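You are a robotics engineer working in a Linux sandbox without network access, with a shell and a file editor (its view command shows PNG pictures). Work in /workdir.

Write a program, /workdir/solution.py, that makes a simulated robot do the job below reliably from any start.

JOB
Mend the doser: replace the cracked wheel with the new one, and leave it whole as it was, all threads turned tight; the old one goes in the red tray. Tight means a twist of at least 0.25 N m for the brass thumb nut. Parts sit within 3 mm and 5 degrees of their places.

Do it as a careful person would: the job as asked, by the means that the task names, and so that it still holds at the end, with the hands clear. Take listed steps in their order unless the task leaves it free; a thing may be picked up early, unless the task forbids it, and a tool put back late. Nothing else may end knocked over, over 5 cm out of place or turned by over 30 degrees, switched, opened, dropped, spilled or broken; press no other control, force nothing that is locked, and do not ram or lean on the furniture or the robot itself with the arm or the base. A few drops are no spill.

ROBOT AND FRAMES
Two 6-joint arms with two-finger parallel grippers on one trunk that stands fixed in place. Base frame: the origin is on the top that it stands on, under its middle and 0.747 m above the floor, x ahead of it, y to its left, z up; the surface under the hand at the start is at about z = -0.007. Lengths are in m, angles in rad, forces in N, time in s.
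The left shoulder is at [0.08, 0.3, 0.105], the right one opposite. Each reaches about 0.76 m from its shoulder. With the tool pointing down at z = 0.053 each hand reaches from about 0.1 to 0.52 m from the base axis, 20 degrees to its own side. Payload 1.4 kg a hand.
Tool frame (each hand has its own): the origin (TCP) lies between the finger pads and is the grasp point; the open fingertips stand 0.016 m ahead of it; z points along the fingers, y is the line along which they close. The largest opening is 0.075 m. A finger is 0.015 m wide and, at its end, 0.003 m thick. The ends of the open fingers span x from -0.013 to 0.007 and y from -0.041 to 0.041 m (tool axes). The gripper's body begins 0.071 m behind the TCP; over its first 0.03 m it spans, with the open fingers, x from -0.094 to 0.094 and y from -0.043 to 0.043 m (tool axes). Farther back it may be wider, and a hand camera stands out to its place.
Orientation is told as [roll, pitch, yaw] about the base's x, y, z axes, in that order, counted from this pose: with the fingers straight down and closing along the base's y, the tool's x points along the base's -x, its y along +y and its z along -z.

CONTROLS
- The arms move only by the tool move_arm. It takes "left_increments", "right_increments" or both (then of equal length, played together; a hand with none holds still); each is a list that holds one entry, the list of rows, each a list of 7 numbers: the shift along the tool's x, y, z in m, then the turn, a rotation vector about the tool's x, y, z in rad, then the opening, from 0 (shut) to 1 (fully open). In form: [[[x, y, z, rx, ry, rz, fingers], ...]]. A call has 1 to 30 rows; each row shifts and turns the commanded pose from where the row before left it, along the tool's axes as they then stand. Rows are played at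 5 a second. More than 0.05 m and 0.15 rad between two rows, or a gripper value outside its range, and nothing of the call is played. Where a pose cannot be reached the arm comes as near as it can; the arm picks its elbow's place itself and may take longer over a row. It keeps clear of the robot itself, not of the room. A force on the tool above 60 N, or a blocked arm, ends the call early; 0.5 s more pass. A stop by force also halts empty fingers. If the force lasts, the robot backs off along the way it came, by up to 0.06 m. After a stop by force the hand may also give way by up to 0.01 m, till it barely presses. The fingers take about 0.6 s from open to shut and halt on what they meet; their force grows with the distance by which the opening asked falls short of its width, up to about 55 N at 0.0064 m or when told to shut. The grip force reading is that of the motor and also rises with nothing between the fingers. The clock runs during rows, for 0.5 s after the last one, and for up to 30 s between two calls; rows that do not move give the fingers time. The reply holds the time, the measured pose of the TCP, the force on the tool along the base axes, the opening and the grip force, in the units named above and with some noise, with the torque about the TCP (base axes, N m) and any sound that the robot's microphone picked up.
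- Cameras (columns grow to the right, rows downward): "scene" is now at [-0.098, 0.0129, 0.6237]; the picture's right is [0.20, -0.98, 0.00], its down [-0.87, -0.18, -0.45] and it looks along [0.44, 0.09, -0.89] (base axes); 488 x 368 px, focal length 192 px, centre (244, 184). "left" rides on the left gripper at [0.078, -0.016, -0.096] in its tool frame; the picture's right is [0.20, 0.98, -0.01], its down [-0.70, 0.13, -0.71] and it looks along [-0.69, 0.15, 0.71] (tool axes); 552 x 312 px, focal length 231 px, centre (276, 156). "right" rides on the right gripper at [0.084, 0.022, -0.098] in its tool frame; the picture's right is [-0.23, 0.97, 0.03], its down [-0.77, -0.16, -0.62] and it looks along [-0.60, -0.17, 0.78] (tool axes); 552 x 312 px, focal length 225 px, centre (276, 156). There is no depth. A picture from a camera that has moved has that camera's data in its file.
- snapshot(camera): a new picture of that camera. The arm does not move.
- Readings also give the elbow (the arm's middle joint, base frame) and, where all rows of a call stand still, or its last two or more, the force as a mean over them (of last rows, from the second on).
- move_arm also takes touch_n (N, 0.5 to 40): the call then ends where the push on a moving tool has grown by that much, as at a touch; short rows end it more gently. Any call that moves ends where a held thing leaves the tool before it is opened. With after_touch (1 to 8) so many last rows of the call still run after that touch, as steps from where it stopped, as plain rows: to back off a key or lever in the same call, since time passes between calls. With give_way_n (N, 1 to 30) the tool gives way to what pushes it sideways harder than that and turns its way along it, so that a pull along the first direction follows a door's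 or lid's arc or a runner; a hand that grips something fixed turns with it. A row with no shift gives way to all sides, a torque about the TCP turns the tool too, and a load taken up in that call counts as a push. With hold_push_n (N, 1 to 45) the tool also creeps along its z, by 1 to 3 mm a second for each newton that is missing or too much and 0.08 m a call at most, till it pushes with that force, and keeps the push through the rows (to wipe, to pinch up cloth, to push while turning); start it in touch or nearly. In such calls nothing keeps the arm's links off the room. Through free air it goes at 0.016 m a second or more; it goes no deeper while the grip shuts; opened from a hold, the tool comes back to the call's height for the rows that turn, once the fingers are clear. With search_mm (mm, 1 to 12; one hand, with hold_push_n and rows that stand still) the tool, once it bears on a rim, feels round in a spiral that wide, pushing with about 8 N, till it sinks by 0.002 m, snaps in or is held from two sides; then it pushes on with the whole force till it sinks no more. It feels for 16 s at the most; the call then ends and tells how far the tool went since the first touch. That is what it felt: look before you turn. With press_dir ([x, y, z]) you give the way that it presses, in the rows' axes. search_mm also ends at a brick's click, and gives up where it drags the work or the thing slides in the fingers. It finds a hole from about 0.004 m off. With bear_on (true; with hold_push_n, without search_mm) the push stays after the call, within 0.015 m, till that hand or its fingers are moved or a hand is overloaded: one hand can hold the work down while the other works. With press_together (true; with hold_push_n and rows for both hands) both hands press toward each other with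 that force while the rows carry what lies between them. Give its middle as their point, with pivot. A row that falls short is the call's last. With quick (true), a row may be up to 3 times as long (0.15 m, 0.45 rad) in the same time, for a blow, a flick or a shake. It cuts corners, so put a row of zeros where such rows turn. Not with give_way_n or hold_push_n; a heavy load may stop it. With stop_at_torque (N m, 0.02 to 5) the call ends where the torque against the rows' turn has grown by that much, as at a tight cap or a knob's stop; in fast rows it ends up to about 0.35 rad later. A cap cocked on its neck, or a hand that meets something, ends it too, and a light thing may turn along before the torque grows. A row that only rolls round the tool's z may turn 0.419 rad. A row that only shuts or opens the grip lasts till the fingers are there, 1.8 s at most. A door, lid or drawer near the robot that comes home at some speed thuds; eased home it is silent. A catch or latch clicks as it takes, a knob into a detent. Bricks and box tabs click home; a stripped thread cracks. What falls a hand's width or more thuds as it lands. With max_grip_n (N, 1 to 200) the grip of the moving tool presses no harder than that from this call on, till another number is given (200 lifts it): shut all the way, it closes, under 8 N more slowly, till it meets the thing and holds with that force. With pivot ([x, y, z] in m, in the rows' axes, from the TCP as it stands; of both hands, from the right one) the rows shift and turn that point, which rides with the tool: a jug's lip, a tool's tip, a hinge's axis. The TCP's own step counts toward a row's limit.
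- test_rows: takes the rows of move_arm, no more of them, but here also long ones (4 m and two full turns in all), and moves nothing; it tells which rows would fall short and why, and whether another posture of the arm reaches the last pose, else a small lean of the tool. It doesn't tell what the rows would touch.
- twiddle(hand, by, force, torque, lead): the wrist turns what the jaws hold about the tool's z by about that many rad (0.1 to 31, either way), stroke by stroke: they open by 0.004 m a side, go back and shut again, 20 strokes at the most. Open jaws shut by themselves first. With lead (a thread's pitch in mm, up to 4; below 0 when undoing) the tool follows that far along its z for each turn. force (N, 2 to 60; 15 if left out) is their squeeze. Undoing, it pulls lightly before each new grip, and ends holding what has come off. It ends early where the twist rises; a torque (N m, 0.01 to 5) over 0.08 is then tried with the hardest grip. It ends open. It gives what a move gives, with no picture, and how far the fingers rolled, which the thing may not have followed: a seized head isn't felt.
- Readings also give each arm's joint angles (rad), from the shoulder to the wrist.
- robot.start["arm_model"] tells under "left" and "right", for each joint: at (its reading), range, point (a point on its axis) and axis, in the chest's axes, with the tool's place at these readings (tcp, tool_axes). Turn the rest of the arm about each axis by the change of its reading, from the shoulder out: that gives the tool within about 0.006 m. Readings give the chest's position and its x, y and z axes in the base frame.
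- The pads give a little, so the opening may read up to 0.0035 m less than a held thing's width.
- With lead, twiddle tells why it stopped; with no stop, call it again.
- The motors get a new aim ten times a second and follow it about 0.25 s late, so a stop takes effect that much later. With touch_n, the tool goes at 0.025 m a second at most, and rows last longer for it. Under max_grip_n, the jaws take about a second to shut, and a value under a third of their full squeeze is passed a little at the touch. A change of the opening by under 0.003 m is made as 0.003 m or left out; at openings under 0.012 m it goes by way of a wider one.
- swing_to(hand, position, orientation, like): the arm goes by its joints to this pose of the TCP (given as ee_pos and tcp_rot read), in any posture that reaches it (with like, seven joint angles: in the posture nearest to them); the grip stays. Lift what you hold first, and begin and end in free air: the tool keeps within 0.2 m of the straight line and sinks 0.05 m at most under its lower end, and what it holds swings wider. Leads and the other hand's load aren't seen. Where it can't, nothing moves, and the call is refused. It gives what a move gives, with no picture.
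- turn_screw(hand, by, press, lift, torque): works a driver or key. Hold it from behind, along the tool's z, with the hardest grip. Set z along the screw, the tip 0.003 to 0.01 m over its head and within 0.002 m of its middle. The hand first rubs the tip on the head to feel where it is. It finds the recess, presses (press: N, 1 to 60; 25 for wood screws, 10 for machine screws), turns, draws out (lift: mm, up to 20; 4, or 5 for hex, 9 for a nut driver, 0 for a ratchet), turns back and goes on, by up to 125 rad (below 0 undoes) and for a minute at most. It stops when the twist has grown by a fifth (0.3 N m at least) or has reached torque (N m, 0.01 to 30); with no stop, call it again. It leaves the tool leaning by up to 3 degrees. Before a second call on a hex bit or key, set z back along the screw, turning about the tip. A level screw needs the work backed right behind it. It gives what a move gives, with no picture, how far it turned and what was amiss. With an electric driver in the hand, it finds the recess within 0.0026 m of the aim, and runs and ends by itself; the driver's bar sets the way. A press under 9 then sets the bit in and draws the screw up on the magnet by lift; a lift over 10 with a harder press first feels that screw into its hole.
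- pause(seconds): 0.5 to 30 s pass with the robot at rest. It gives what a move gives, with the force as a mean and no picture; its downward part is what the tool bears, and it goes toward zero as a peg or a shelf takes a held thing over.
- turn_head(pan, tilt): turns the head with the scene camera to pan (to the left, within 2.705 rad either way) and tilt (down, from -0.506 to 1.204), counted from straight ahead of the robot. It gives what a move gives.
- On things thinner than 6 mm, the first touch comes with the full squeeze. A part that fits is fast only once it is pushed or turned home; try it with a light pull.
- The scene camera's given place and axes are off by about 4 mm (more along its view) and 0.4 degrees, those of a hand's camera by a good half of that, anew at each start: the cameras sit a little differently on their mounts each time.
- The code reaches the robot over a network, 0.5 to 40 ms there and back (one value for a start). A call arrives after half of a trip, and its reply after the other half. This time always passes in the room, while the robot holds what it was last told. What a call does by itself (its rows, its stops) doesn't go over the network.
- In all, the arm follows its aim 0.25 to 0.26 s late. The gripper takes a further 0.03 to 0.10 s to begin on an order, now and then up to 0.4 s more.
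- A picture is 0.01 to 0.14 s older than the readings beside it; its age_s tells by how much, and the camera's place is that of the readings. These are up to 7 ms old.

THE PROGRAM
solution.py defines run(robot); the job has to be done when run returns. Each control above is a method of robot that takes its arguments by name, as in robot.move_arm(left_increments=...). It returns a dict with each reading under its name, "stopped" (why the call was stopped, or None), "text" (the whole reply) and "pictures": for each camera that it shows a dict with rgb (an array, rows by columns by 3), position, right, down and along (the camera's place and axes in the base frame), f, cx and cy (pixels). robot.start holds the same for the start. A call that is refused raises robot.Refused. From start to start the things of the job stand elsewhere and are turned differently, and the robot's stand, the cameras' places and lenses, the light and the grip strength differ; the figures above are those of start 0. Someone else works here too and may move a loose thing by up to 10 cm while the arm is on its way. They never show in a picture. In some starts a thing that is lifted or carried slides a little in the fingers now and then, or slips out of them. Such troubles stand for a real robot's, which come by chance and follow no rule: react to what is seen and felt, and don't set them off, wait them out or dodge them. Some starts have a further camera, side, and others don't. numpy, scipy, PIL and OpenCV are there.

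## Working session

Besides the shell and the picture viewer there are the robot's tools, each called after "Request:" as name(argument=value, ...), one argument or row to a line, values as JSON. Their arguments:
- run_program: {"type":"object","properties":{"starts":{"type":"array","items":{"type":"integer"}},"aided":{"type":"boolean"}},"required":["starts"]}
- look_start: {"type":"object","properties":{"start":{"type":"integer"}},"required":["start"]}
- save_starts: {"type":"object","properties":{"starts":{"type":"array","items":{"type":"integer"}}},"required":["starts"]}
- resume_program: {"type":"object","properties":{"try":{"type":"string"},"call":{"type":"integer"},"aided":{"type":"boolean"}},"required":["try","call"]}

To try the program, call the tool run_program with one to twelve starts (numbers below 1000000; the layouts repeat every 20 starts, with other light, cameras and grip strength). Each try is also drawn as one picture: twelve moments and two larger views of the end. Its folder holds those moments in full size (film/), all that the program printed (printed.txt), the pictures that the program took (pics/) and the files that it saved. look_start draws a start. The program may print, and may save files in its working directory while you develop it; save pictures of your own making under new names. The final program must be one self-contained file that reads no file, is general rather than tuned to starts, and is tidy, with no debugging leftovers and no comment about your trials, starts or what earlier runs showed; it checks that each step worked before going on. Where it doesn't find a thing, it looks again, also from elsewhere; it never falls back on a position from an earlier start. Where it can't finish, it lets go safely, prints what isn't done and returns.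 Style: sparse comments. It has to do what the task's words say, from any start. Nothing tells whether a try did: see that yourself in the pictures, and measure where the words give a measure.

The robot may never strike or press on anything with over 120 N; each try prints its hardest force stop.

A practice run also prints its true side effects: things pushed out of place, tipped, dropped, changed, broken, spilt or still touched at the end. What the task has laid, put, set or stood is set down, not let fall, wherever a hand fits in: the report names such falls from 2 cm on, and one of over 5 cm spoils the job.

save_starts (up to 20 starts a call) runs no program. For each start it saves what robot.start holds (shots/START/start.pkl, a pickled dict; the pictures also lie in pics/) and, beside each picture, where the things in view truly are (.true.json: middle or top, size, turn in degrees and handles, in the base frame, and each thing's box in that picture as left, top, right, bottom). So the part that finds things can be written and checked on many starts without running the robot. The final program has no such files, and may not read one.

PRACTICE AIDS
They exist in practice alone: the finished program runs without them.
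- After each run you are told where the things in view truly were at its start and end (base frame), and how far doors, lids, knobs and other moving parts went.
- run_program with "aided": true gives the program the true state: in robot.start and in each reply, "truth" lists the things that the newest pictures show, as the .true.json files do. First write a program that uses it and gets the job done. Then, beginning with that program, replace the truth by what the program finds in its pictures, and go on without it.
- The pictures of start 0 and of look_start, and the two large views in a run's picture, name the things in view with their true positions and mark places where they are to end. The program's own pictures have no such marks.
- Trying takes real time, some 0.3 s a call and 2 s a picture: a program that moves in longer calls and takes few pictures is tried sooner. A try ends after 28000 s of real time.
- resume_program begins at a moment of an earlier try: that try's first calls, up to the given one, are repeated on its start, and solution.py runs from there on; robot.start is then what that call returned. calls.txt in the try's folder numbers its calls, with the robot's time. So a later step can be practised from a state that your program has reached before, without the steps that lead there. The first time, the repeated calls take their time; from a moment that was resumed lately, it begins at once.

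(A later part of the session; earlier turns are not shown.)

View /workdir/pics/all_scene.png

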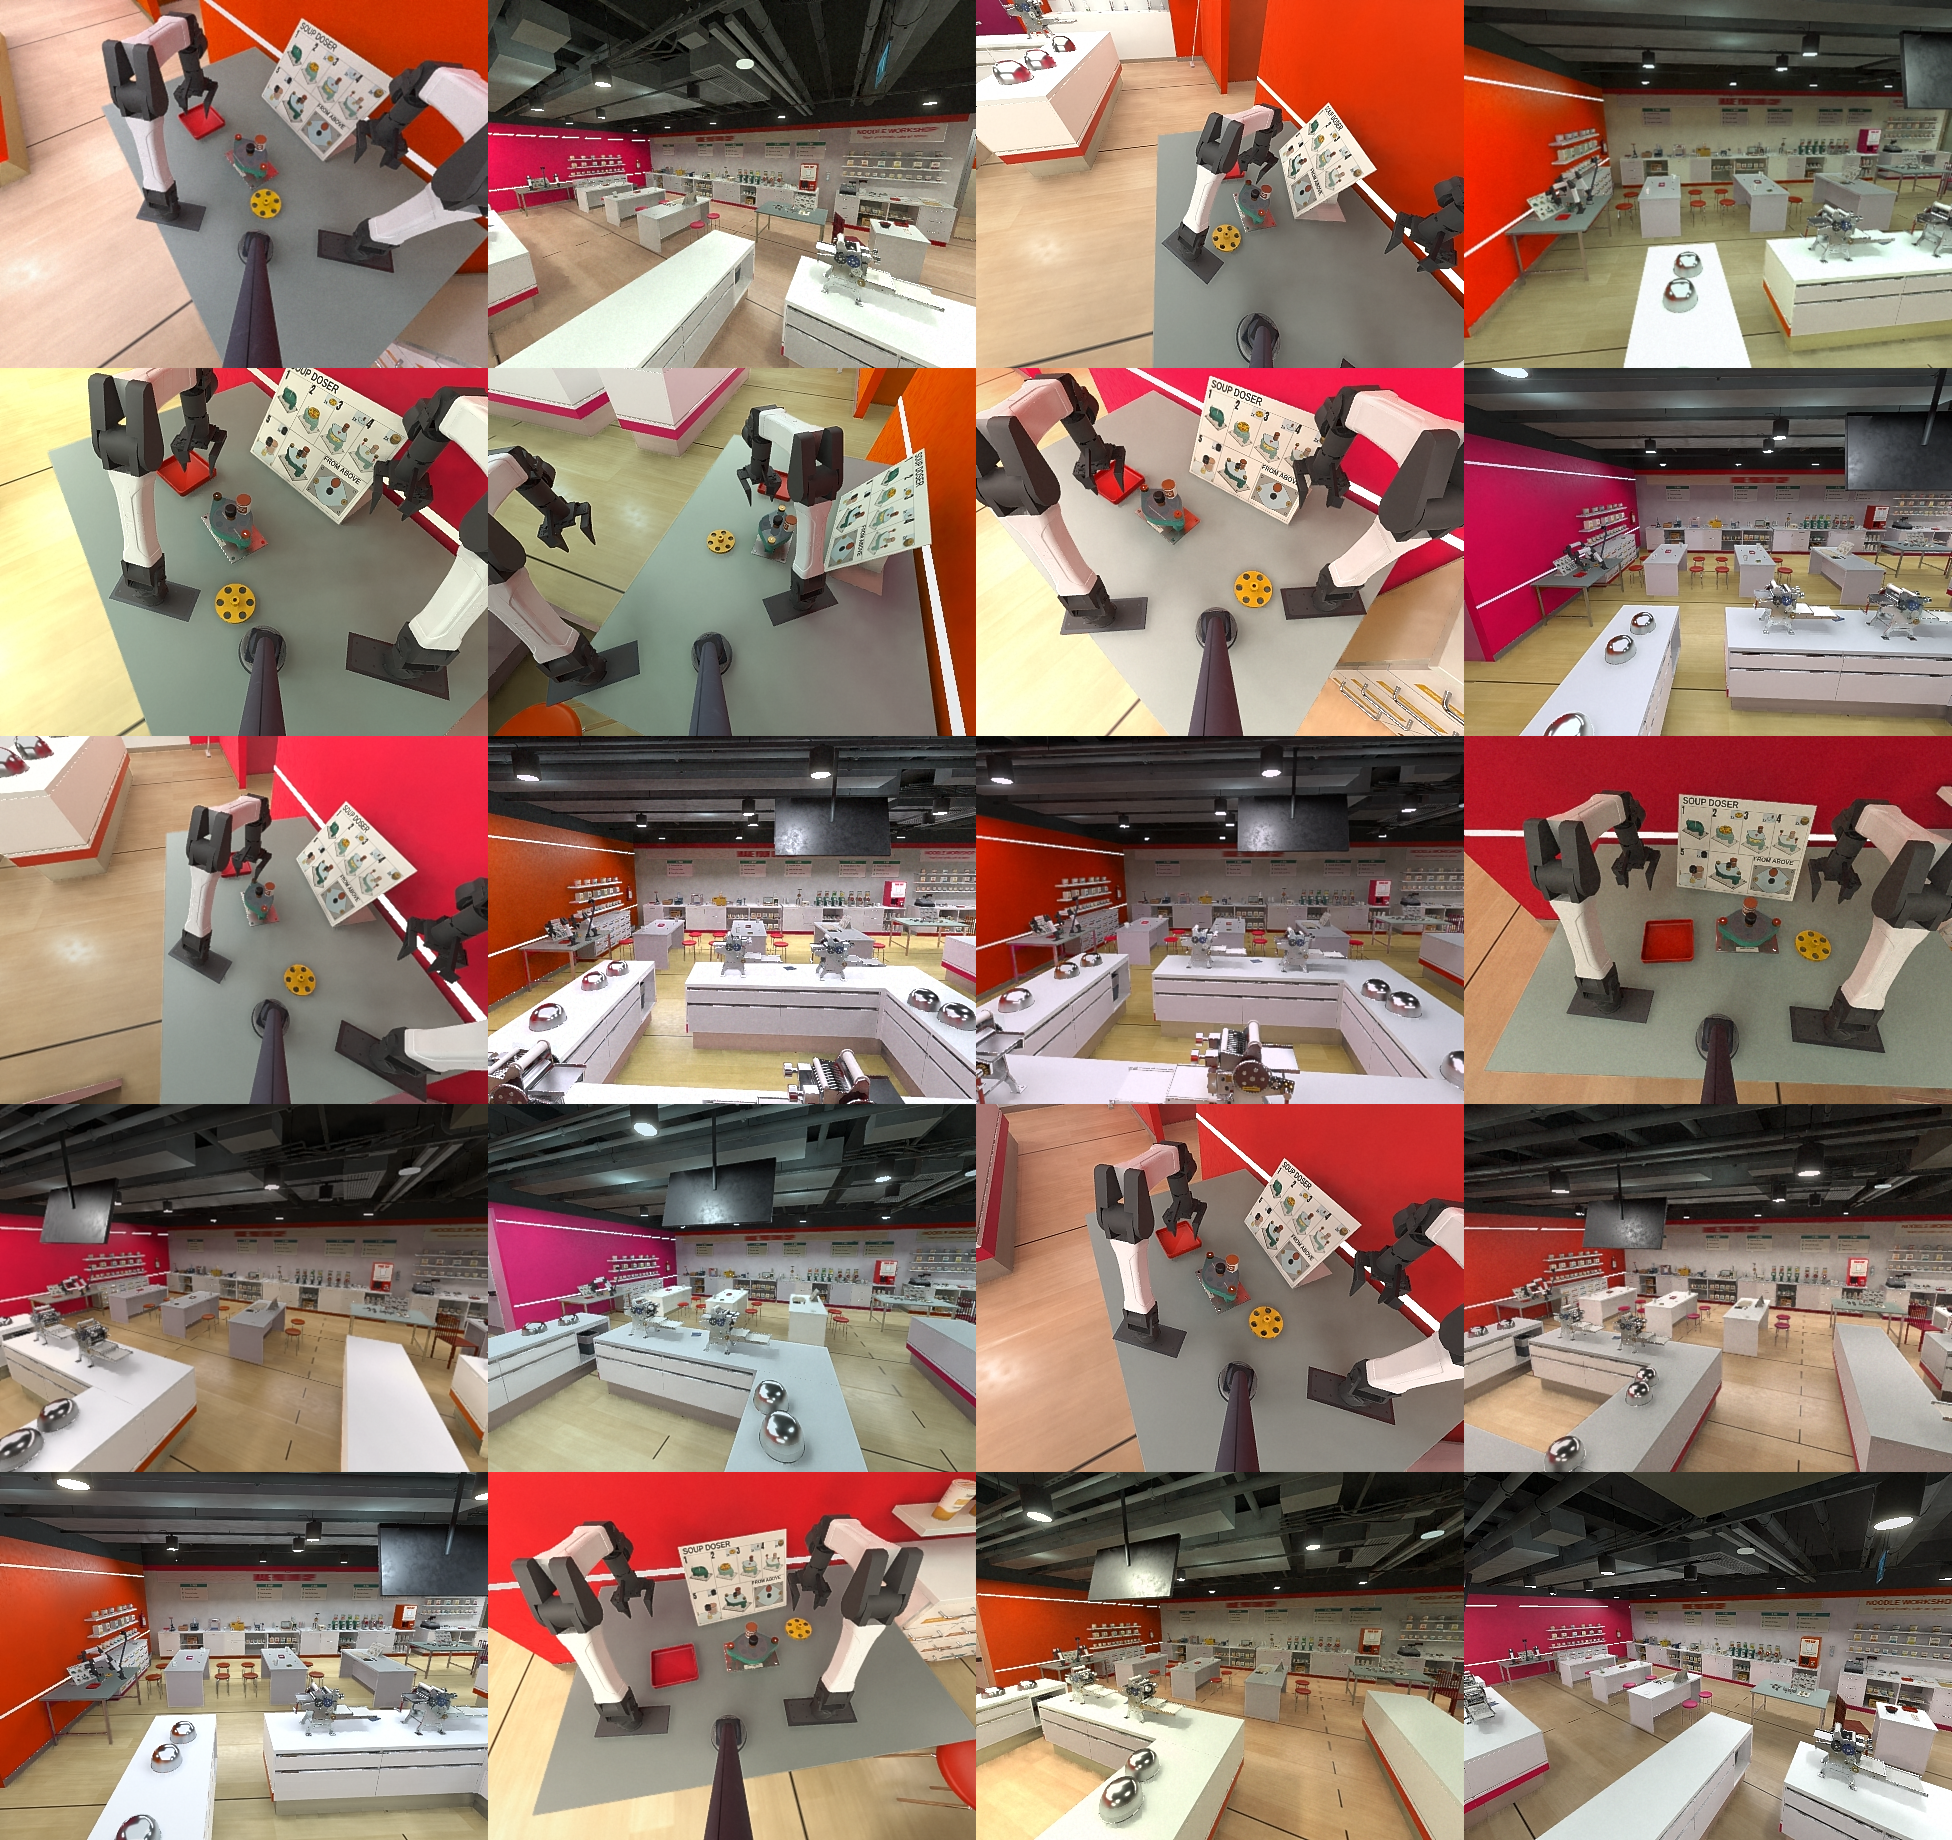

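```bash
cd /workdir; python3 -c "
from PIL import Image
a=Image.open('shots/11/pics/000_scene.png').crop((160,40,390,240)).resize((1150,1000),Image.LANCZOS); a.save('pics/z.png')
import pickle
W=Image.new('RGB',(552*4,312*5))
for i in range(10):
    s=pickle.load(open(f'shots/{i}/start.pkl','rb'))
    for j,c in enumerate(['left','right']):
        k=2*i+j
        W.paste(Image.fromarray(s['pictures'][c]['rgb']),(552*(k%4),312*(k//4)))
W.save('pics/hands.png')
"
```

```text
(no output)
```

View /workdir/pics/z.png

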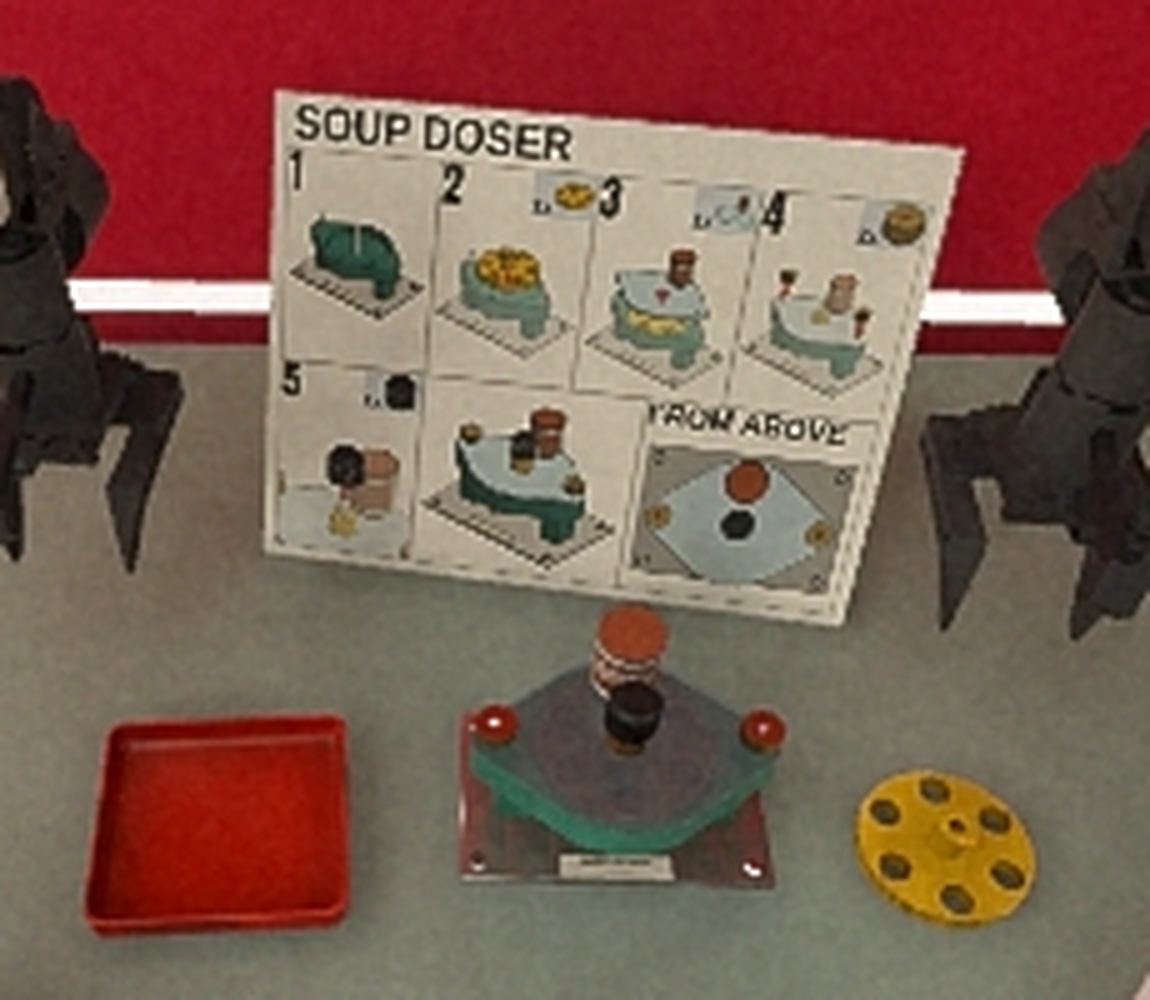

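View /workdir/pics/hands.png

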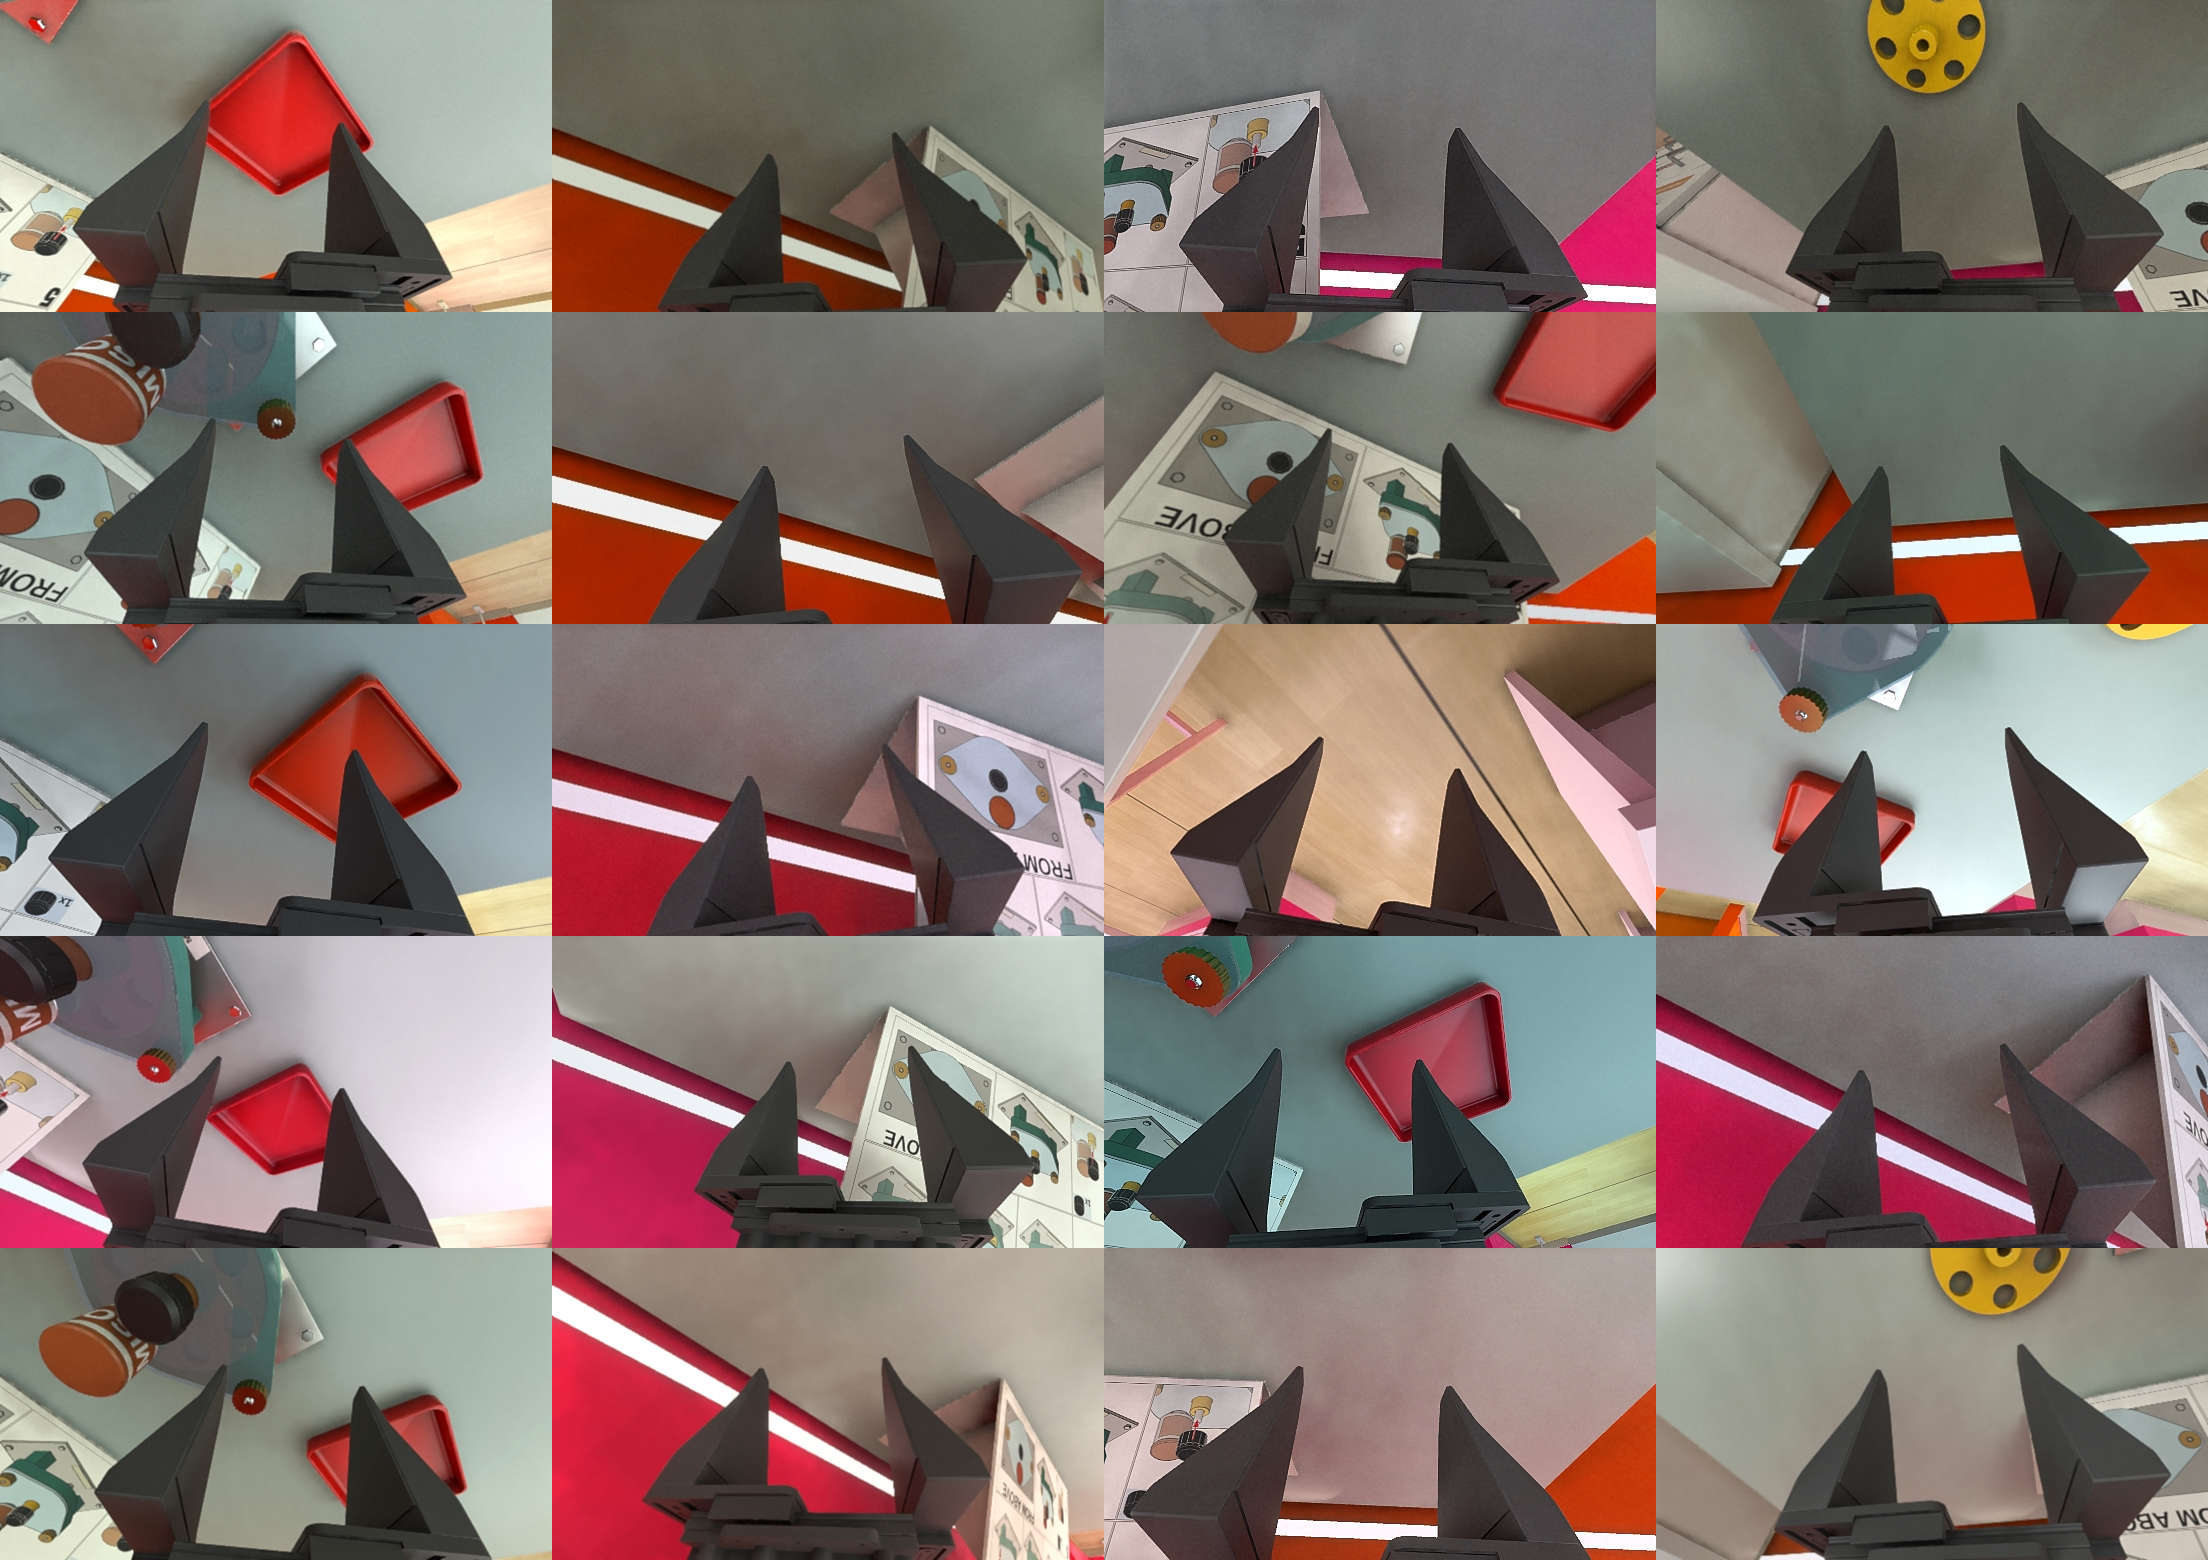

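```bash
cd /workdir; mkdir -p dev; cat > dev/lib0.py <<'E'
import numpy as np, pickle, time
from scipy.spatial.transform import Rotation as Rot
np.set_printoptions(precision=4,suppress=True,linewidth=200)
R0=np.diag([-1.,1,-1])
def rpy(r): return Rot.from_euler('xyz',r).as_matrix()@R0
def torpy(R): return Rot.from_matrix(R@R0).as_euler('xyz')
class Arm:
    def __init__(s,robot,side):
        s.r=robot; s.side=side; s.last=robot.start
        s.p,s.R=s.meas(); s.g=1.0
    def meas(s):
        return np.array(s.last[s.side+'_ee_pos']), rpy(s.last[s.side+'_tcp_rot'])
    def go(s,p,R,g=None,step=0.03,turn=0.12,hold=0,**kw):
        p=np.array(p,float)
        if g is not None: s.g=g
        rv=Rot.from_matrix(s.R.T@R).as_rotvec()
        n=max(1,int(np.ceil(max(np.linalg.norm(p-s.p)/step,np.linalg.norm(rv)/turn))))
        rows=[];Rc=s.R.copy()
        for i in range(n):
            rows.append([*(Rc.T@(p-s.p)/n),*(rv/n),s.g]); Rc=Rc@Rot.from_rotvec(rv/n).as_matrix()
        rows+=[[0,0,0,0,0,0,s.g]]*hold
        for i in range(0,len(rows),30):
            s.last=s.r.move_arm(**{s.side+'_increments':[[list(map(float,r)) for r in rows[i:i+30]]]},**kw)
        s.p,s.R=p,R
        pm,Rm=s.meas()
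        print('go',p,'err',(pm-p)*1000,np.degrees(Rot.from_matrix(Rm@R.T).as_rotvec()),s.last['stopped'],s.last[s.side+'_force'],s.last['clock'],list(s.last['pictures']))
        return s.last
E
cat dev/lib0.py > solution.py; cat >> solution.py <<'E'
def run(robot):
    print([k for k in dir(robot) if not k.startswith('_')])
    print(robot.start.get('truth'))
    a=Arm(robot,'right'); out=[]
    def snap():
        t=time.time(); r=robot.snapshot(camera='right'); out.append(r); print('snap',list(r),time.time()-t)
    r=a.go(a.p,a.R); print(r['text']); print(list(r))
    a.go(a.p,a.R)
    a.go(a.p,a.R)
    a.go([0.33,-0.28,0.2],rpy([0,0,0])); snap()
    print(out[-1]['text']); print(out[-1].get('truth'))
    a.go([0.33,-0.07,0.2],rpy([0,0,0])); snap()
    a.go([0.40,-0.07,0.2],rpy([0,0,0])); snap()
    a.go([0.43,-0.03,0.2],rpy([0,-0.4,0.1])); snap()
    a.go([0.43,0.06,0.17],rpy([0,-0.4,0.2])); snap()
    a.go([0.28,-0.07,0.17],rpy([0,0,0])); snap()
    a.go([0.22,-0.12,0.10],rpy([0,0,0.6])); snap()
    a.go([0.2,-0.14,0.06],rpy([0,-0.5,0.6])); snap()
    a.go([0.27,-0.27,0.07],rpy([0,0,0])); snap()
    a.go([0.23,-0.27,0.04],rpy([0,-0.4,0])); snap()
    pickle.dump(out,open('snaps.pkl','wb'))
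E
```

```text
(no output)
```

Request:
run_program(
  starts=[11],
  aided=true,
)

```text
start 11: the program ran to its end; ended at 16 s after 23 calls; force stops 0; side effects: none; picture: runs/003_start11/film.png
truly, at the start (base frame, m): new wheel middle [0.3, -0.279, 0.01], turned 91.0 degrees; doser cover middle [0.313, -0.068, 0.092], turned -85.0 degrees; brass thumb nut middle [0.306, 0.012, 0.077], turned -85.0 degrees; brass thumb nut middle [0.319, -0.148, 0.077], turned -85.0 degrees; black doser knob middle [0.313, -0.068, 0.099], turned -85.0 degrees; cracked wheel middle [0.313, -0.068, 0.068], turned -85.0 degrees; red tray top [0.264, 0.181, -0.003], turned -81.0 degrees; red tray middle [0.264, 0.181, 0.006], turned -81.0 degrees; leaflet middle [0.598, -0.022, 0.132], turned -94.0 degrees
truly, at the end (base frame, m): new wheel middle [0.3, -0.279, 0.01], turned 91.0 degrees; doser cover middle [0.313, -0.068, 0.092], turned -85.0 degrees; brass thumb nut middle [0.306, 0.012, 0.077], turned -85.0 degrees; brass thumb nut middle [0.319, -0.148, 0.077], turned -85.0 degrees; black doser knob middle [0.313, -0.068, 0.099], turned -85.0 degrees; cracked wheel middle [0.313, -0.068, 0.068], turned -85.0 degrees; red tray top [0.264, 0.181, -0.003], turned -81.0 degrees; red tray middle [0.264, 0.181, 0.006], turned -81.0 degrees; leaflet middle [0.598, -0.022, 0.132], turned -94.0 degrees
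], 'yaw': -85.0, 'tilt': 0, 'foot_top_z': [0.069, 0.085]}, {'name': 'brass thumb nut', 'centre': [0.319, -0.148, 0.077], 'size': [0.026, 0.026, 0.016], 'yaw': -85.0, 'tilt': 0, 'foot_top_z': [0.069, 0.085]}, {'name': 'black doser knob', 'centre': [0.313, -0.068, 0.099], 'size': [0.032, 0.032, 0.025], 'yaw': -85.0, 'tilt': 0, 'foot_top_z': [0.086, 0.111]}, {'name': 'cracked wheel', 'centre': [0.313, -0.068, 0.068], 'size': [0.106, 0.108, 0.034], 'yaw': -85.0, 'tilt': 0, 'foot_top_z': [0.051, 0.085]}, {'name': 'red tray', 'top': [0.264, 0.181, -0.003], 'size': [0.152, 0.142], 'yaw': -81.0}, {'name': 'red tray', 'centre': [0.264, 0.181, 0.006], 'size': [0.16, 0.15, 0.025], 'yaw': -81.0, 'tilt': 0, 'foot_top_z': [-0.007, 0.018]}, {'name': 'leaflet', 'centre': [0.598, -0.022, 0.132], 'size': [0.44, 0.202, 0.278], 'yaw': -94.0, 'tilt': 0, 'foot_top_z': [-0.007, 0.271]}]
go [ 0.33 -0.07  0.2 ] err [  24.8 -155.5  -33.6] [ 0.5157  0.1146 -0.0005] None [2.6, 0.0, 2.3] 4.5 []
snap ['stopped', 'text', 'taken', 'truth', 'pictures'] 0.3855264186859131
go [ 0.4  -0.07  0.2 ] err [ -36.3 -154.   -36.5] [ 0.5159  0.286  -0.1159] None [-5.8, -1.0, -3.2] 5.3 []
snap ['stopped', 'text', 'taken', 'truth', 'pictures'] 0.42821645736694336
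go [ 0.43 -0.03  0.2 ] err [ -32.6 -155.3  -39.7] [ 0.5599  0.8028 -0.0801] None [6.9, 2.1, 3.6] 6.7 []
snap ['stopped', 'text', 'taken', 'truth', 'pictures'] 0.32907819747924805
go [0.43 0.06 0.17] err [ -36.1 -158.7  -37.5] [ 0.5213  0.6299 -0.0789] None [-5.3, -5.3, -4.8] 8.0 []
snap ['stopped', 'text', 'taken', 'truth', 'pictures'] 0.3482322692871094
go [ 0.28 -0.07  0.17] err [ -32.1 -152.1  -38.8] [ 0.1146 -0.4011  0.0004] None [4.4, 2.4, 1.6] 10.0 []
snap ['stopped', 'text', 'taken', 'truth', 'pictures'] 0.323444128036499
go [ 0.22 -0.12  0.1 ] err [ -25.1 -146.6  -26.4] [-0.0599  0.0978 -5.7869] None [-0.5, 1.5, 0.2] 11.6 []
snap ['stopped', 'text', 'taken', 'truth', 'pictures'] 0.43686413764953613
go [ 0.2  -0.14  0.06] err [  -5.1 -126.7   13.6] [-15.0278  24.5385  -5.6648] None [1.2, 2.0, 1.2] 12.3 []
snap ['stopped', 'text', 'taken', 'truth', 'pictures'] 0.2768213748931885
go [ 0.27 -0.27  0.07] err [ -13.8 -127.    18.6] [-14.3325  23.8529  -4.7888] None [-6.6, 2.6, -1.6] 14.3 []
snap ['stopped', 'text', 'taken', 'truth', 'pictures'] 0.362227201461792
go [ 0.23 -0.27  0.04] err [ -20.2 -131.9   40. ] [-15.0871  24.7343  -5.582 ] None [5.2, 1.3, 1.1] 15.7 []
snap ['stopped', 'text', 'taken', 'truth', 'pictures'] 0.3357110023498535
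```

```bash
cd /workdir; ls runs/003_start11 runs/003_start11/*/ | head -60; cut -c1-600 runs/003_start11/printed.txt | head -60; cat runs/003_start11/calls.txt | cut -c1-300
```

```text
runs/003_start11:
calls.txt
film
film.png
pics
printed.txt
snaps.pkl
solution.py

runs/003_start11/film/:
00_0s.png
01_0s.png
02_5s.png
03_5s.png
04_5s.png
05_5s.png
06_12s.png
07_12s.png
08_12s.png
09_12s.png
10_16s.png
11_16s.png

runs/003_start11/pics/:
000_left.json
000_left.png
000_right.json
000_right.png
000_scene.json
000_scene.png
005_right.json
005_right.png
007_right.json
007_right.png
010_right.json
010_right.png
012_right.json
012_right.png
014_right.json
014_right.png
016_right.json
016_right.png
019_right.json
019_right.png
021_right.json
021_right.png
023_right.json
023_right.png
025_right.json
025_right.png
['Refused', 'start']
[{'name': 'new wheel', 'centre': [0.3, -0.279, 0.01], 'size': [0.106, 0.108, 0.034], 'yaw': 91.0, 'tilt': 0, 'foot_top_z': [-0.007, 0.027]}, {'name': 'doser cover', 'centre': [0.313, -0.068, 0.092], 'size': [0.187, 0.127, 0.056], 'yaw': -85.0, 'tilt': 0, 'foot_top_z': [0.064, 0.12]}, {'name': 'brass thumb nut', 'centre': [0.306, 0.012, 0.077], 'size': [0.026, 0.026, 0.016], 'yaw': -85.0, 'tilt': 0, 'foot_top_z': [0.069, 0.085]}, {'name': 'brass thumb nut', 'centre': [0.319, -0.148, 0.077], 'size': [0.026, 0.026, 0.016], 'yaw': -85.0, 'tilt': 0, 'foot_top_z': [0.069, 0.085]}, {'name': 'black do
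go [ 0.3959 -0.2945  0.1188] err [0. 0. 0.] [0. 0. 0.] None [-0.6, 0.8, 0.6] 0.7 []
clock: 0.7
left_ee_pos: [0.3947, 0.2955, 0.1126]
left_tcp_rot: [-0.005, 0.028, 0.002]
left_force: [-0.9, 0.1, 0.2]
left_mean force: [0.33, -0.35, -0.26]
left_wrist_torque: [-0.01, 0.01, 0.0]
left_gripper_width: 0.075
left_grasp_force: 0.0
left_joint angles: [0.01, 0.442, 0.0, 1.337, 1.389, 1.566, 0.01]
left_elbow: [0.1929, 0.2991, 0.3441]
right_ee_pos: [0.3959, -0.2945, 0.1188]
right_tcp_rot: [0.009, 0.038, 0.0]
right_force: [-0.6, 0.8, 0.6]
right_mean force: [-0.18, -0.16, 0.24]
right_wrist_torque: [0.01, -0.06, 0.01]
right_gripper_width: 0.075
right_grasp_force: 0.1
right_joint angles: [0.01, 0.461, 0.0, 1.288, 1.431, 1.562, 0.01]
right_elbow: [0.1971, -0.299, 0.3411]
right joints allow a turn about the tool's z of: [2.094, -2.094]
chest position: [-0.0001, -0.0, 0.1049]
chest axes: [[1.0, 0.0, 0.0], [0.0, 1.0, 0.0], [0.0, 0.0, 1.0]]
head pan, tilt: [0.112, 0.939]
['stopped', 'text', 'clock', 'left_ee_pos', 'left_tcp_rot', 'left_force', 'left_mean force', 'left_wrist_torque', 'left_gripper_width', 'left_grasp_force', 'left_joint angles', 'left_elbow', 'right_ee_pos', 'right_tcp_rot', 'right_force', 'right_mean force', 'right_wrist_torque', 'right_gripper_width', 'right_grasp_force', 'right_joint angles', 'right_elbow', "right joints allow a turn about the tool's z of", 'chest position', 'chest axes', 'head pan, tilt', 'truth', 'pictures']
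go [ 0.3959 -0.2945  0.1188] err [0. 0. 0.] [0. 0. 0.] None [0.1, 0.3, 0.6] 1.5 []
go [ 0.3959 -0.2945  0.1188] err [0. 0. 0.] [0. 0. 0.] None [-0.1, -0.5, 0.2] 2.2 []
go [ 0.33 -0.28  0.2 ] err [ 30.   -6.6 -36.5] [ 0.4011  0.5157 -0.0018] None [4.4, -0.8, 0.7] 3.3 []
snap ['stopped', 'text', 'taken', 'truth', 'pictures'] 0.3608815670013428
taken
[{'name': 'new wheel', 'centre': [0.3, -0.279, 0.01], 'size': [0.106, 0.108, 0.034], 'yaw': 91.0, 'tilt': 0, 'foot_top_z': [-0.007, 0.027]}, {'name': 'doser cover', 'centre': [0.313, -0.068, 0.092], 'size': [0.187, 0.127, 0.056], 'yaw': -85.0, 'tilt': 0, 'foot_top_z': [0.064, 0.12]}, {'name': 'brass thumb nut', 'centre': [0.306, 0.012, 0.077], 'size': [0.026, 0.026, 0.016], 'yaw': -85.0, 'tilt': 0, 'foot_top_z': [0.069, 0.085]}, {'name': 'brass thumb nut', 'centre': [0.319, -0.148, 0.077], 'size': [0.026, 0.026, 0.016], 'yaw': -85.0, 'tilt': 0, 'foot_top_z': [0.069, 0.085]}, {'name': 'black do
go [ 0.33 -0.07  0.2 ] err [  24.8 -155.5  -33.6] [ 0.5157  0.1146 -0.0005] None [2.6, 0.0, 2.3] 4.5 []
snap ['stopped', 'text', 'taken', 'truth', 'pictures'] 0.3855264186859131
go [ 0.4  -0.07  0.2 ] err [ -36.3 -154.   -36.5] [ 0.5159  0.286  -0.1159] None [-5.8, -1.0, -3.2] 5.3 []
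snap ['stopped', 'text', 'taken', 'truth', 'pictures'] 0.42821645736694336
go [ 0.43 -0.03  0.2 ] err [ -32.6 -155.3  -39.7] [ 0.5599  0.8028 -0.0801] None [6.9, 2.1, 3.6] 6.7 []
snap ['stopped', 'text', 'taken', 'truth', 'pictures'] 0.32907819747924805
go [0.43 0.06 0.17] err [ -36.1 -158.7  -37.5] [ 0.5213  0.6299 -0.0789] None [-5.3, -5.3, -4.8] 8.0 []
snap ['stopped', 'text', 'taken', 'truth', 'pictures'] 0.3482322692871094
go [ 0.28 -0.07  0.17] err [ -32.1 -152.1  -38.8] [ 0.1146 -0.4011  0.0004] None [4.4, 2.4, 1.6] 10.0 []
snap ['stopped', 'text', 'taken', 'truth', 'pictures'] 0.323444128036499
go [ 0.22 -0.12  0.1 ] err [ -25.1 -146.6  -26.4] [-0.0599  0.0978 -5.7869] None [-0.5, 1.5, 0.2] 11.6 []
snap ['stopped', 'text', 'taken', 'truth', 'pictures'] 0.43686413764953613
go [ 0.2  -0.14  0.06] err [  -5.1 -126.7   13.6] [-15.0278  24.5385  -5.6648] None [1.2, 2.0, 1.2] 12.3 []
snap ['stopped', 'text', 'taken', 'truth', 'pictures'] 0.2768213748931885
go [ 0.27 -0.27  0.07] err [ -13.8 -127.    18.6] [-14.3325  23.8529  -4.7888] None [-6.6, 2.6, -1.6] 14.3 []
snap ['stopped', 'text', 'taken', 'truth', 'pictures'] 0.362227201461792
go [ 0.23 -0.27  0.04] err [ -20.2 -131.9   40. ] [-15.0871  24.7343  -5.582 ] None [5.2, 1.3, 1.1] 15.7 []
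snap ['stopped', 'text', 'taken', 'truth', 'pictures'] 0.3357110023498535
1 0.7 s move_arm
2 1.5 s move_arm
3 2.2 s move_arm
4 3.3 s move_arm
5 3.4 s snapshot
6 4.5 s move_arm
7 4.5 s snapshot
8 5.3 s move_arm
9 5.3 s snapshot
10 6.7 s move_arm
11 6.7 s snapshot
12 8.0 s move_arm
13 8.1 s snapshot
14 10.0 s move_arm
15 10.0 s snapshot
16 11.6 s move_arm
17 11.6 s snapshot
18 12.3 s move_arm
19 12.3 s snapshot
20 14.3 s move_arm
21 14.3 s snapshot
22 15.7 s move_arm
23 15.7 s snapshot
```

```bash
cd /workdir; cat > dev/kin.py <<'E'
import numpy as np, pickle
from scipy.spatial.transform import Rotation as Rot
np.set_printoptions(precision=4,suppress=True,linewidth=200)
R0=np.diag([-1.,1,-1])
def rpy(r): return Rot.from_euler('xyz',r).as_matrix()@R0
def rv(v):
    t=np.linalg.norm(v)
    if t<1e-12: return np.eye(3)
    x,y,z=v/t; K=np.array([[0,-z,y],[z,0,-x],[-y,x,0]])
    return np.eye(3)+np.sin(t)*K+(1-np.cos(t))*K@K
def lg(R): return Rot.from_matrix(R).as_rotvec()
class Kin:
    def __init__(s,start,side):
        m=start['arm_model'][side]; k=[0,1,3,4,5,6]; s.k=k
        c=np.array(start['chest position'])
        s.at=np.array(m['at'])[k]; s.lo,s.hi=np.array(m['range'])[k].T
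        s.pt=np.array(m['point'])[k]+c; a=np.array(m['axis'])[k]; s.ax=a/np.linalg.norm(a,axis=1)[:,None]
        s.tcp=np.array(m['tcp'])+c; s.R=Rot.from_matrix(np.array(m['tool_axes']).T).as_matrix()
    def fk(s,q,jac=False):
        R=np.eye(3);t=np.zeros(3);P=[];A=[]
        for i in range(6):
            P.append(R@s.pt[i]+t);A.append(R@s.ax[i])
            Ri=rv(s.ax[i]*(q[i]-s.at[i])); t=t+R@(s.pt[i]-Ri@s.pt[i]); R=R@Ri
        p=R@s.tcp+t
        if jac:
            P=np.array(P);A=np.array(A)
            return p,R@s.R,np.vstack([np.cross(A,p-P).T,A.T]),P
        return p,R@s.R
    def ik(s,p,R,q=None):
        q=s.at.copy() if q is None else q.copy()
        for _ in range(60):
            pp,RR,J,_=s.fk(q,True)
            e=np.r_[p-pp,lg(R@RR.T)]
            if np.abs(e).max()<1e-6: return q,True
            d=np.linalg.solve(J.T@J+1e-5*np.eye(6),J.T@e); q=q+d*min(1,0.4/np.abs(d).max())
        return q,False
E
cat > dev/ws.py <<'E'
from kin import *
st=pickle.load(open('../shots/1/start.pkl','rb'))
K=Kin(st,'right')
print(K.fk(np.array([0,0,np.pi/2,0,np.pi/2,0]),True))
for pitch in (0,-0.1,-0.2,-0.4):
    print('pitch',pitch)
    for r in np.arange(0.1,0.62,0.04):
        zs=[];q=None
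        for z in np.arange(-0.01,0.4,0.005):
            q,ok=K.ik(np.array([0.06+r,-0.3,z]),rpy([0,pitch,0]),q)
            if ok and (q>K.lo).all() and (q<K.hi).all(): zs.append(z)
            if not ok:q=None
        print('  r %.2f'%r,(round(min(zs),3),round(max(zs),3)) if zs else None,end=';')
    print()
import json,glob
for i in range(20):
    th={}
    for f in glob.glob(f'../shots/{i}/pics/*.true.json'):
        for t in json.load(open(f))['things']:
            if 'centre' in t: th[(t['name'],tuple(t['centre']))]=t
    print(i,end=' ')
    for k,t in sorted(th.items()):
        if t['name'] in('black doser knob','cracked wheel','leaflet','sealed noodle cup'):continue
        c=np.array(t['centre'][:2]); print(t['name'].split()[-1],'L%.2f R%.2f'%(np.linalg.norm(c-[.06,.3]),np.linalg.norm(c-[.06,-.3])),end=' | ')
    print()
E
cd dev; python3 ws.py
```

```text
(array([ 0.5652, -0.3   ,  0.385 ]), array([[-0.0001,  0.0001,  1.    ],
       [-0.0001,  1.    , -0.0001],
       [-1.    , -0.0001, -0.0001]]), array([[ 0.    ,  0.28  ,  0.016 , -0.0441, -0.    ,  0.    ],
       [ 0.5053, -0.    , -0.    ,  0.    , -0.1663,  0.0441],
       [-0.    , -0.4853, -0.4854, -0.2403,  0.    , -0.0001],
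       [ 0.    ,  0.    ,  0.    ,  0.    , -0.    ,  1.    ],
       [ 0.    ,  1.    ,  1.    ,  1.    , -0.    , -0.0001],
       [ 1.    ,  0.    ,  0.    ,  0.    , -1.    , -0.0001]]), array([[ 0.0599, -0.3   ,  0.0641],
       [ 0.0799, -0.3   ,  0.105 ],
       [ 0.0799, -0.3   ,  0.369 ],
       [ 0.3249, -0.3   ,  0.429 ],
       [ 0.3989, -0.3   ,  0.4685],
       [ 0.4342, -0.3   ,  0.429 ]]))
pitch 0
  r 0.10 (np.float64(-0.01), np.float64(0.145));  r 0.14 (np.float64(-0.01), np.float64(0.165));  r 0.18 (np.float64(-0.01), np.float64(0.175));  r 0.22 (np.float64(-0.01), np.float64(0.18));  r 0.26 (np.float64(-0.01), np.float64(0.175));  r 0.30 (np.float64(-0.01), np.float64(0.165));  r 0.34 (np.float64(-0.01), np.float64(0.15));  r 0.38 (np.float64(-0.01), np.float64(0.125));  r 0.42 (np.float64(-0.01), np.float64(0.09));  r 0.46 (np.float64(-0.01), np.float64(0.03));  r 0.50 None;  r 0.54 None;  r 0.58 None;
pitch -0.1
  r 0.10 (np.float64(-0.01), np.float64(0.16));  r 0.14 (np.float64(-0.01), np.float64(0.18));  r 0.18 (np.float64(-0.01), np.float64(0.19));  r 0.22 (np.float64(-0.01), np.float64(0.2));  r 0.26 (np.float64(-0.01), np.float64(0.2));  r 0.30 (np.float64(-0.01), np.float64(0.19));  r 0.34 (np.float64(-0.01), np.float64(0.18));  r 0.38 (np.float64(-0.01), np.float64(0.16));  r 0.42 (np.float64(-0.01), np.float64(0.13));  r 0.46 (np.float64(-0.01), np.float64(0.08));  r 0.50 (np.float64(-0.01), np.float64(-0.01));  r 0.54 None;  r 0.58 None;
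pitch -0.2
  r 0.10 (np.float64(-0.01), np.float64(0.17));  r 0.14 (np.float64(-0.01), np.float64(0.195));  r 0.18 (np.float64(-0.01), np.float64(0.21));  r 0.22 (np.float64(-0.01), np.float64(0.22));  r 0.26 (np.float64(-0.01), np.float64(0.22));  r 0.30 (np.float64(-0.01), np.float64(0.22));  r 0.34 (np.float64(-0.01), np.float64(0.21));  r 0.38 (np.float64(-0.01), np.float64(0.19));  r 0.42 (np.float64(-0.01), np.float64(0.165));  r 0.46 (np.float64(-0.01), np.float64(0.125));  r 0.50 (np.float64(-0.01), np.float64(0.06));  r 0.54 None;  r 0.58 None;
pitch -0.4
  r 0.10 (np.float64(-0.01), np.float64(0.2));  r 0.14 (np.float64(-0.01), np.float64(0.23));  r 0.18 (np.float64(-0.01), np.float64(0.25));  r 0.22 (np.float64(-0.01), np.float64(0.265));  r 0.26 (np.float64(-0.01), np.float64(0.27));  r 0.30 (np.float64(-0.01), np.float64(0.27));  r 0.34 (np.float64(-0.01), np.float64(0.265));  r 0.38 (np.float64(-0.01), np.float64(0.25));  r 0.42 (np.float64(-0.01), np.float64(0.23));  r 0.46 (np.float64(-0.01), np.float64(0.2));  r 0.50 (np.float64(-0.01), np.float64(0.155));  r 0.54 (np.float64(-0.01), np.float64(0.085));  r 0.58 None;
0 nut L0.34 R0.37 | nut L0.34 R0.52 | cover L0.33 R0.45 | wheel L0.32 R0.31 | tray L0.42 R0.75 | 
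1 wheel L0.69 R0.31 | 
2 nut L0.27 R0.53 | nut L0.34 R0.68 | cover L0.30 R0.61 | wheel L0.13 R0.55 | tray L0.45 R0.88 | 
3 cover L0.16 R0.55 | wheel L0.30 R0.32 | tray L0.27 R0.82 | 
4 nut L0.27 R0.45 | nut L0.30 R0.60 | cover L0.27 R0.52 | wheel L0.21 R0.39 | tray L0.43 R0.80 | 
5 nut L0.61 R0.19 | nut L0.74 R0.32 | cover L0.67 R0.25 | wheel L0.52 R0.34 | tray L0.92 R0.54 | 
6 nut L0.33 R0.47 | nut L0.39 R0.63 | cover L0.35 R0.55 | wheel L0.41 R0.20 | tray L0.49 R0.80 | 
7 nut L0.31 R0.60 | cover L0.28 R0.53 | tray L0.42 R0.81 | 
8 nut L0.28 R0.53 | nut L0.37 R0.67 | cover L0.32 R0.60 | wheel L0.35 R0.28 | tray L0.50 R0.88 | 
9 cover L0.45 R0.34 | wheel L0.63 R0.30 | tray L0.24 R0.55 | 
10 cover L0.47 R0.33 | tray L0.25 R0.50 | 
11 nut L0.38 R0.40 | nut L0.52 R0.30 | cover L0.45 R0.34 | wheel L0.63 R0.24 | tray L0.24 R0.52 | 
12 nut L0.39 R0.64 | cover L0.35 R0.56 | tray L0.51 R0.85 | 
13 nut L0.33 R0.60 | cover L0.29 R0.53 | tray L0.47 R0.82 | 
14 nut L0.28 R0.42 | nut L0.32 R0.57 | cover L0.29 R0.50 | wheel L0.37 R0.29 | tray L0.41 R0.78 | 
15 nut L0.33 R0.55 | cover L0.32 R0.47 | wheel L0.35 R0.29 | tray L0.42 R0.73 | 
16 nut L0.33 R0.65 | cover L0.30 R0.58 | tray L0.45 R0.84 | 
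17 nut L0.38 R0.35 | nut L0.53 R0.26 | cover L0.46 R0.30 | wheel L0.69 R0.34 | tray L0.22 R0.52 | 
18 wheel L0.73 R0.26 | 
19 nut L0.56 R0.31 | cover L0.49 R0.35 | wheel L0.79 R0.31 | tray L0.26 R0.54 | 
```

```bash
cd /workdir; cat > dev/lib0.py <<'E'
import time
def torpy(R): return Rot.from_matrix(R@R0).as_euler('xyz')
class Arm:
    def __init__(s,robot,side):
        s.r=robot; s.side=side; s.last=robot.start; s.K=Kin(robot.start,side)
        s.p,s.R=s.meas(); s.g=1.0; s.base=s.K.pt[0]; s.log=[]
    def meas(s):
        return np.array(s.last[s.side+'_ee_pos']), rpy(s.last[s.side+'_tcp_rot'])
    def q(s): return np.array(s.last[s.side+'_joint angles'])[s.K.k]
    def ori(s,p,tilt=0,roll=0):
        az=np.arctan2(p[1]-s.base[1],p[0]-s.base[0])
        return rpy([0,-tilt,az])@rv(np.array([0,0,roll]))
    def go(s,p,R,g=None,step=0.03,turn=0.12,hold=0,**kw):
        p=np.array(p,float)
        q,ok=s.K.ik(p,R,s.q())
        if not(ok and (q>s.K.lo).all() and (q<s.K.hi).all()):
            print('UNREACH',p,q); return
        if g is not None: s.g=g
        w=Rot.from_matrix(s.R.T@R).as_rotvec()
        n=max(1,int(np.ceil(max(np.linalg.norm(p-s.p)/step,np.linalg.norm(w)/turn))))
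        rows=[];Rc=s.R.copy()
        for i in range(n):
            rows.append([*(Rc.T@(p-s.p)/n),*(w/n),s.g]); Rc=Rc@Rot.from_rotvec(w/n).as_matrix()
        rows+=[[0,0,0,0,0,0,s.g]]*hold
        for i in range(0,len(rows),30):
            s.last=s.r.move_arm(**{s.side+'_increments':[[list(map(float,r)) for r in rows[i:i+30]]]},**kw)
        s.p,s.R=p,R
        pm,Rm=s.meas()
        print('go',p,'err',((pm-p)*1000).round(1),np.degrees(Rot.from_matrix(Rm@R.T).as_rotvec()).round(2),'dq',((s.q()-q)*1000).round(0),s.last['stopped'],s.last[s.side+'_force'],s.last[s.side+'_gripper_width'],s.last['clock'])
        return s.last
    def snap(s):
        r=s.r.snapshot(camera=s.side); s.log.append(dict(pic=r['pictures'][s.side],last={k:v for k,v in s.last.items() if k!='pictures'},truth=r.get('truth')))
        return r['pictures'][s.side]
E
cat dev/kin.py dev/lib0.py > solution.py; cat >> solution.py <<'E'
def run(robot):
    a=Arm(robot,'right')
    def at(p,tilt=0,roll=0,**k):
        a.go(p,a.ori(p,tilt,roll),**k); a.snap()
    at([0.36,-0.2,0.2],0.3)
    at([0.38,-0.07,0.2],0.4,0.6)
    at([0.42,0.0,0.2],0.6,0.6)
    at([0.31,-0.07,0.2],0.3)
    at([0.31,-0.07,0.145],0.0)
    at([0.31,-0.07,0.145],0.0,0.75)
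    at([0.32,-0.148,0.145],0.0,0.5)
    at([0.32,-0.148,0.115],0.0,0.5)
    at([0.30,-0.28,0.115],0.0,0)
    at([0.30,-0.28,0.06],0.0,0)
    at([0.30,-0.28,0.03],0.0,0)
    at([0.30,-0.28,0.06],0.0,0)
    at([0.33,-0.28,0.04],-0.5,0)
    at([0.27,-0.28,0.06],0.0,0)
    at([0.27,-0.28,0.04],0.6,0)
    at([0.30,-0.28,0.10],0.0,0)
    for d in np.r_[np.eye(3),-np.eye(3)]:
        for i in range(8): a.go(a.p+d*0.002,a.R)
    pickle.dump(a.log,open('snaps.pkl','wb'))
E
cat > dev/sheet.py <<'E'
import sys,glob
from PIL import Image, ImageDraw
def sheet(files,out,cols=3,scale=1.0,crop=None):
    ims=[]
    for f in files:
        m=Image.open(f).convert('RGB')
        if crop: m=m.crop(crop)
        m=m.resize((int(m.width*scale),int(m.height*scale)),Image.LANCZOS); ImageDraw.Draw(m).text((2,2),f.split('/')[-1],fill=(0,255,255)); ims.append(m)
    w=max(m.width for m in ims);h=max(m.height for m in ims)
    W=Image.new('RGB',(w*cols,h*((len(ims)+cols-1)//cols)))
    for i,m in enumerate(ims): W.paste(m,(w*(i%cols),h*(i//cols)))
    W.save(out)
if __name__=='__main__':
    sheet(sys.argv[4:],sys.argv[1],int(sys.argv[2]),float(sys.argv[3]))
E
```

```text
(no output)
```

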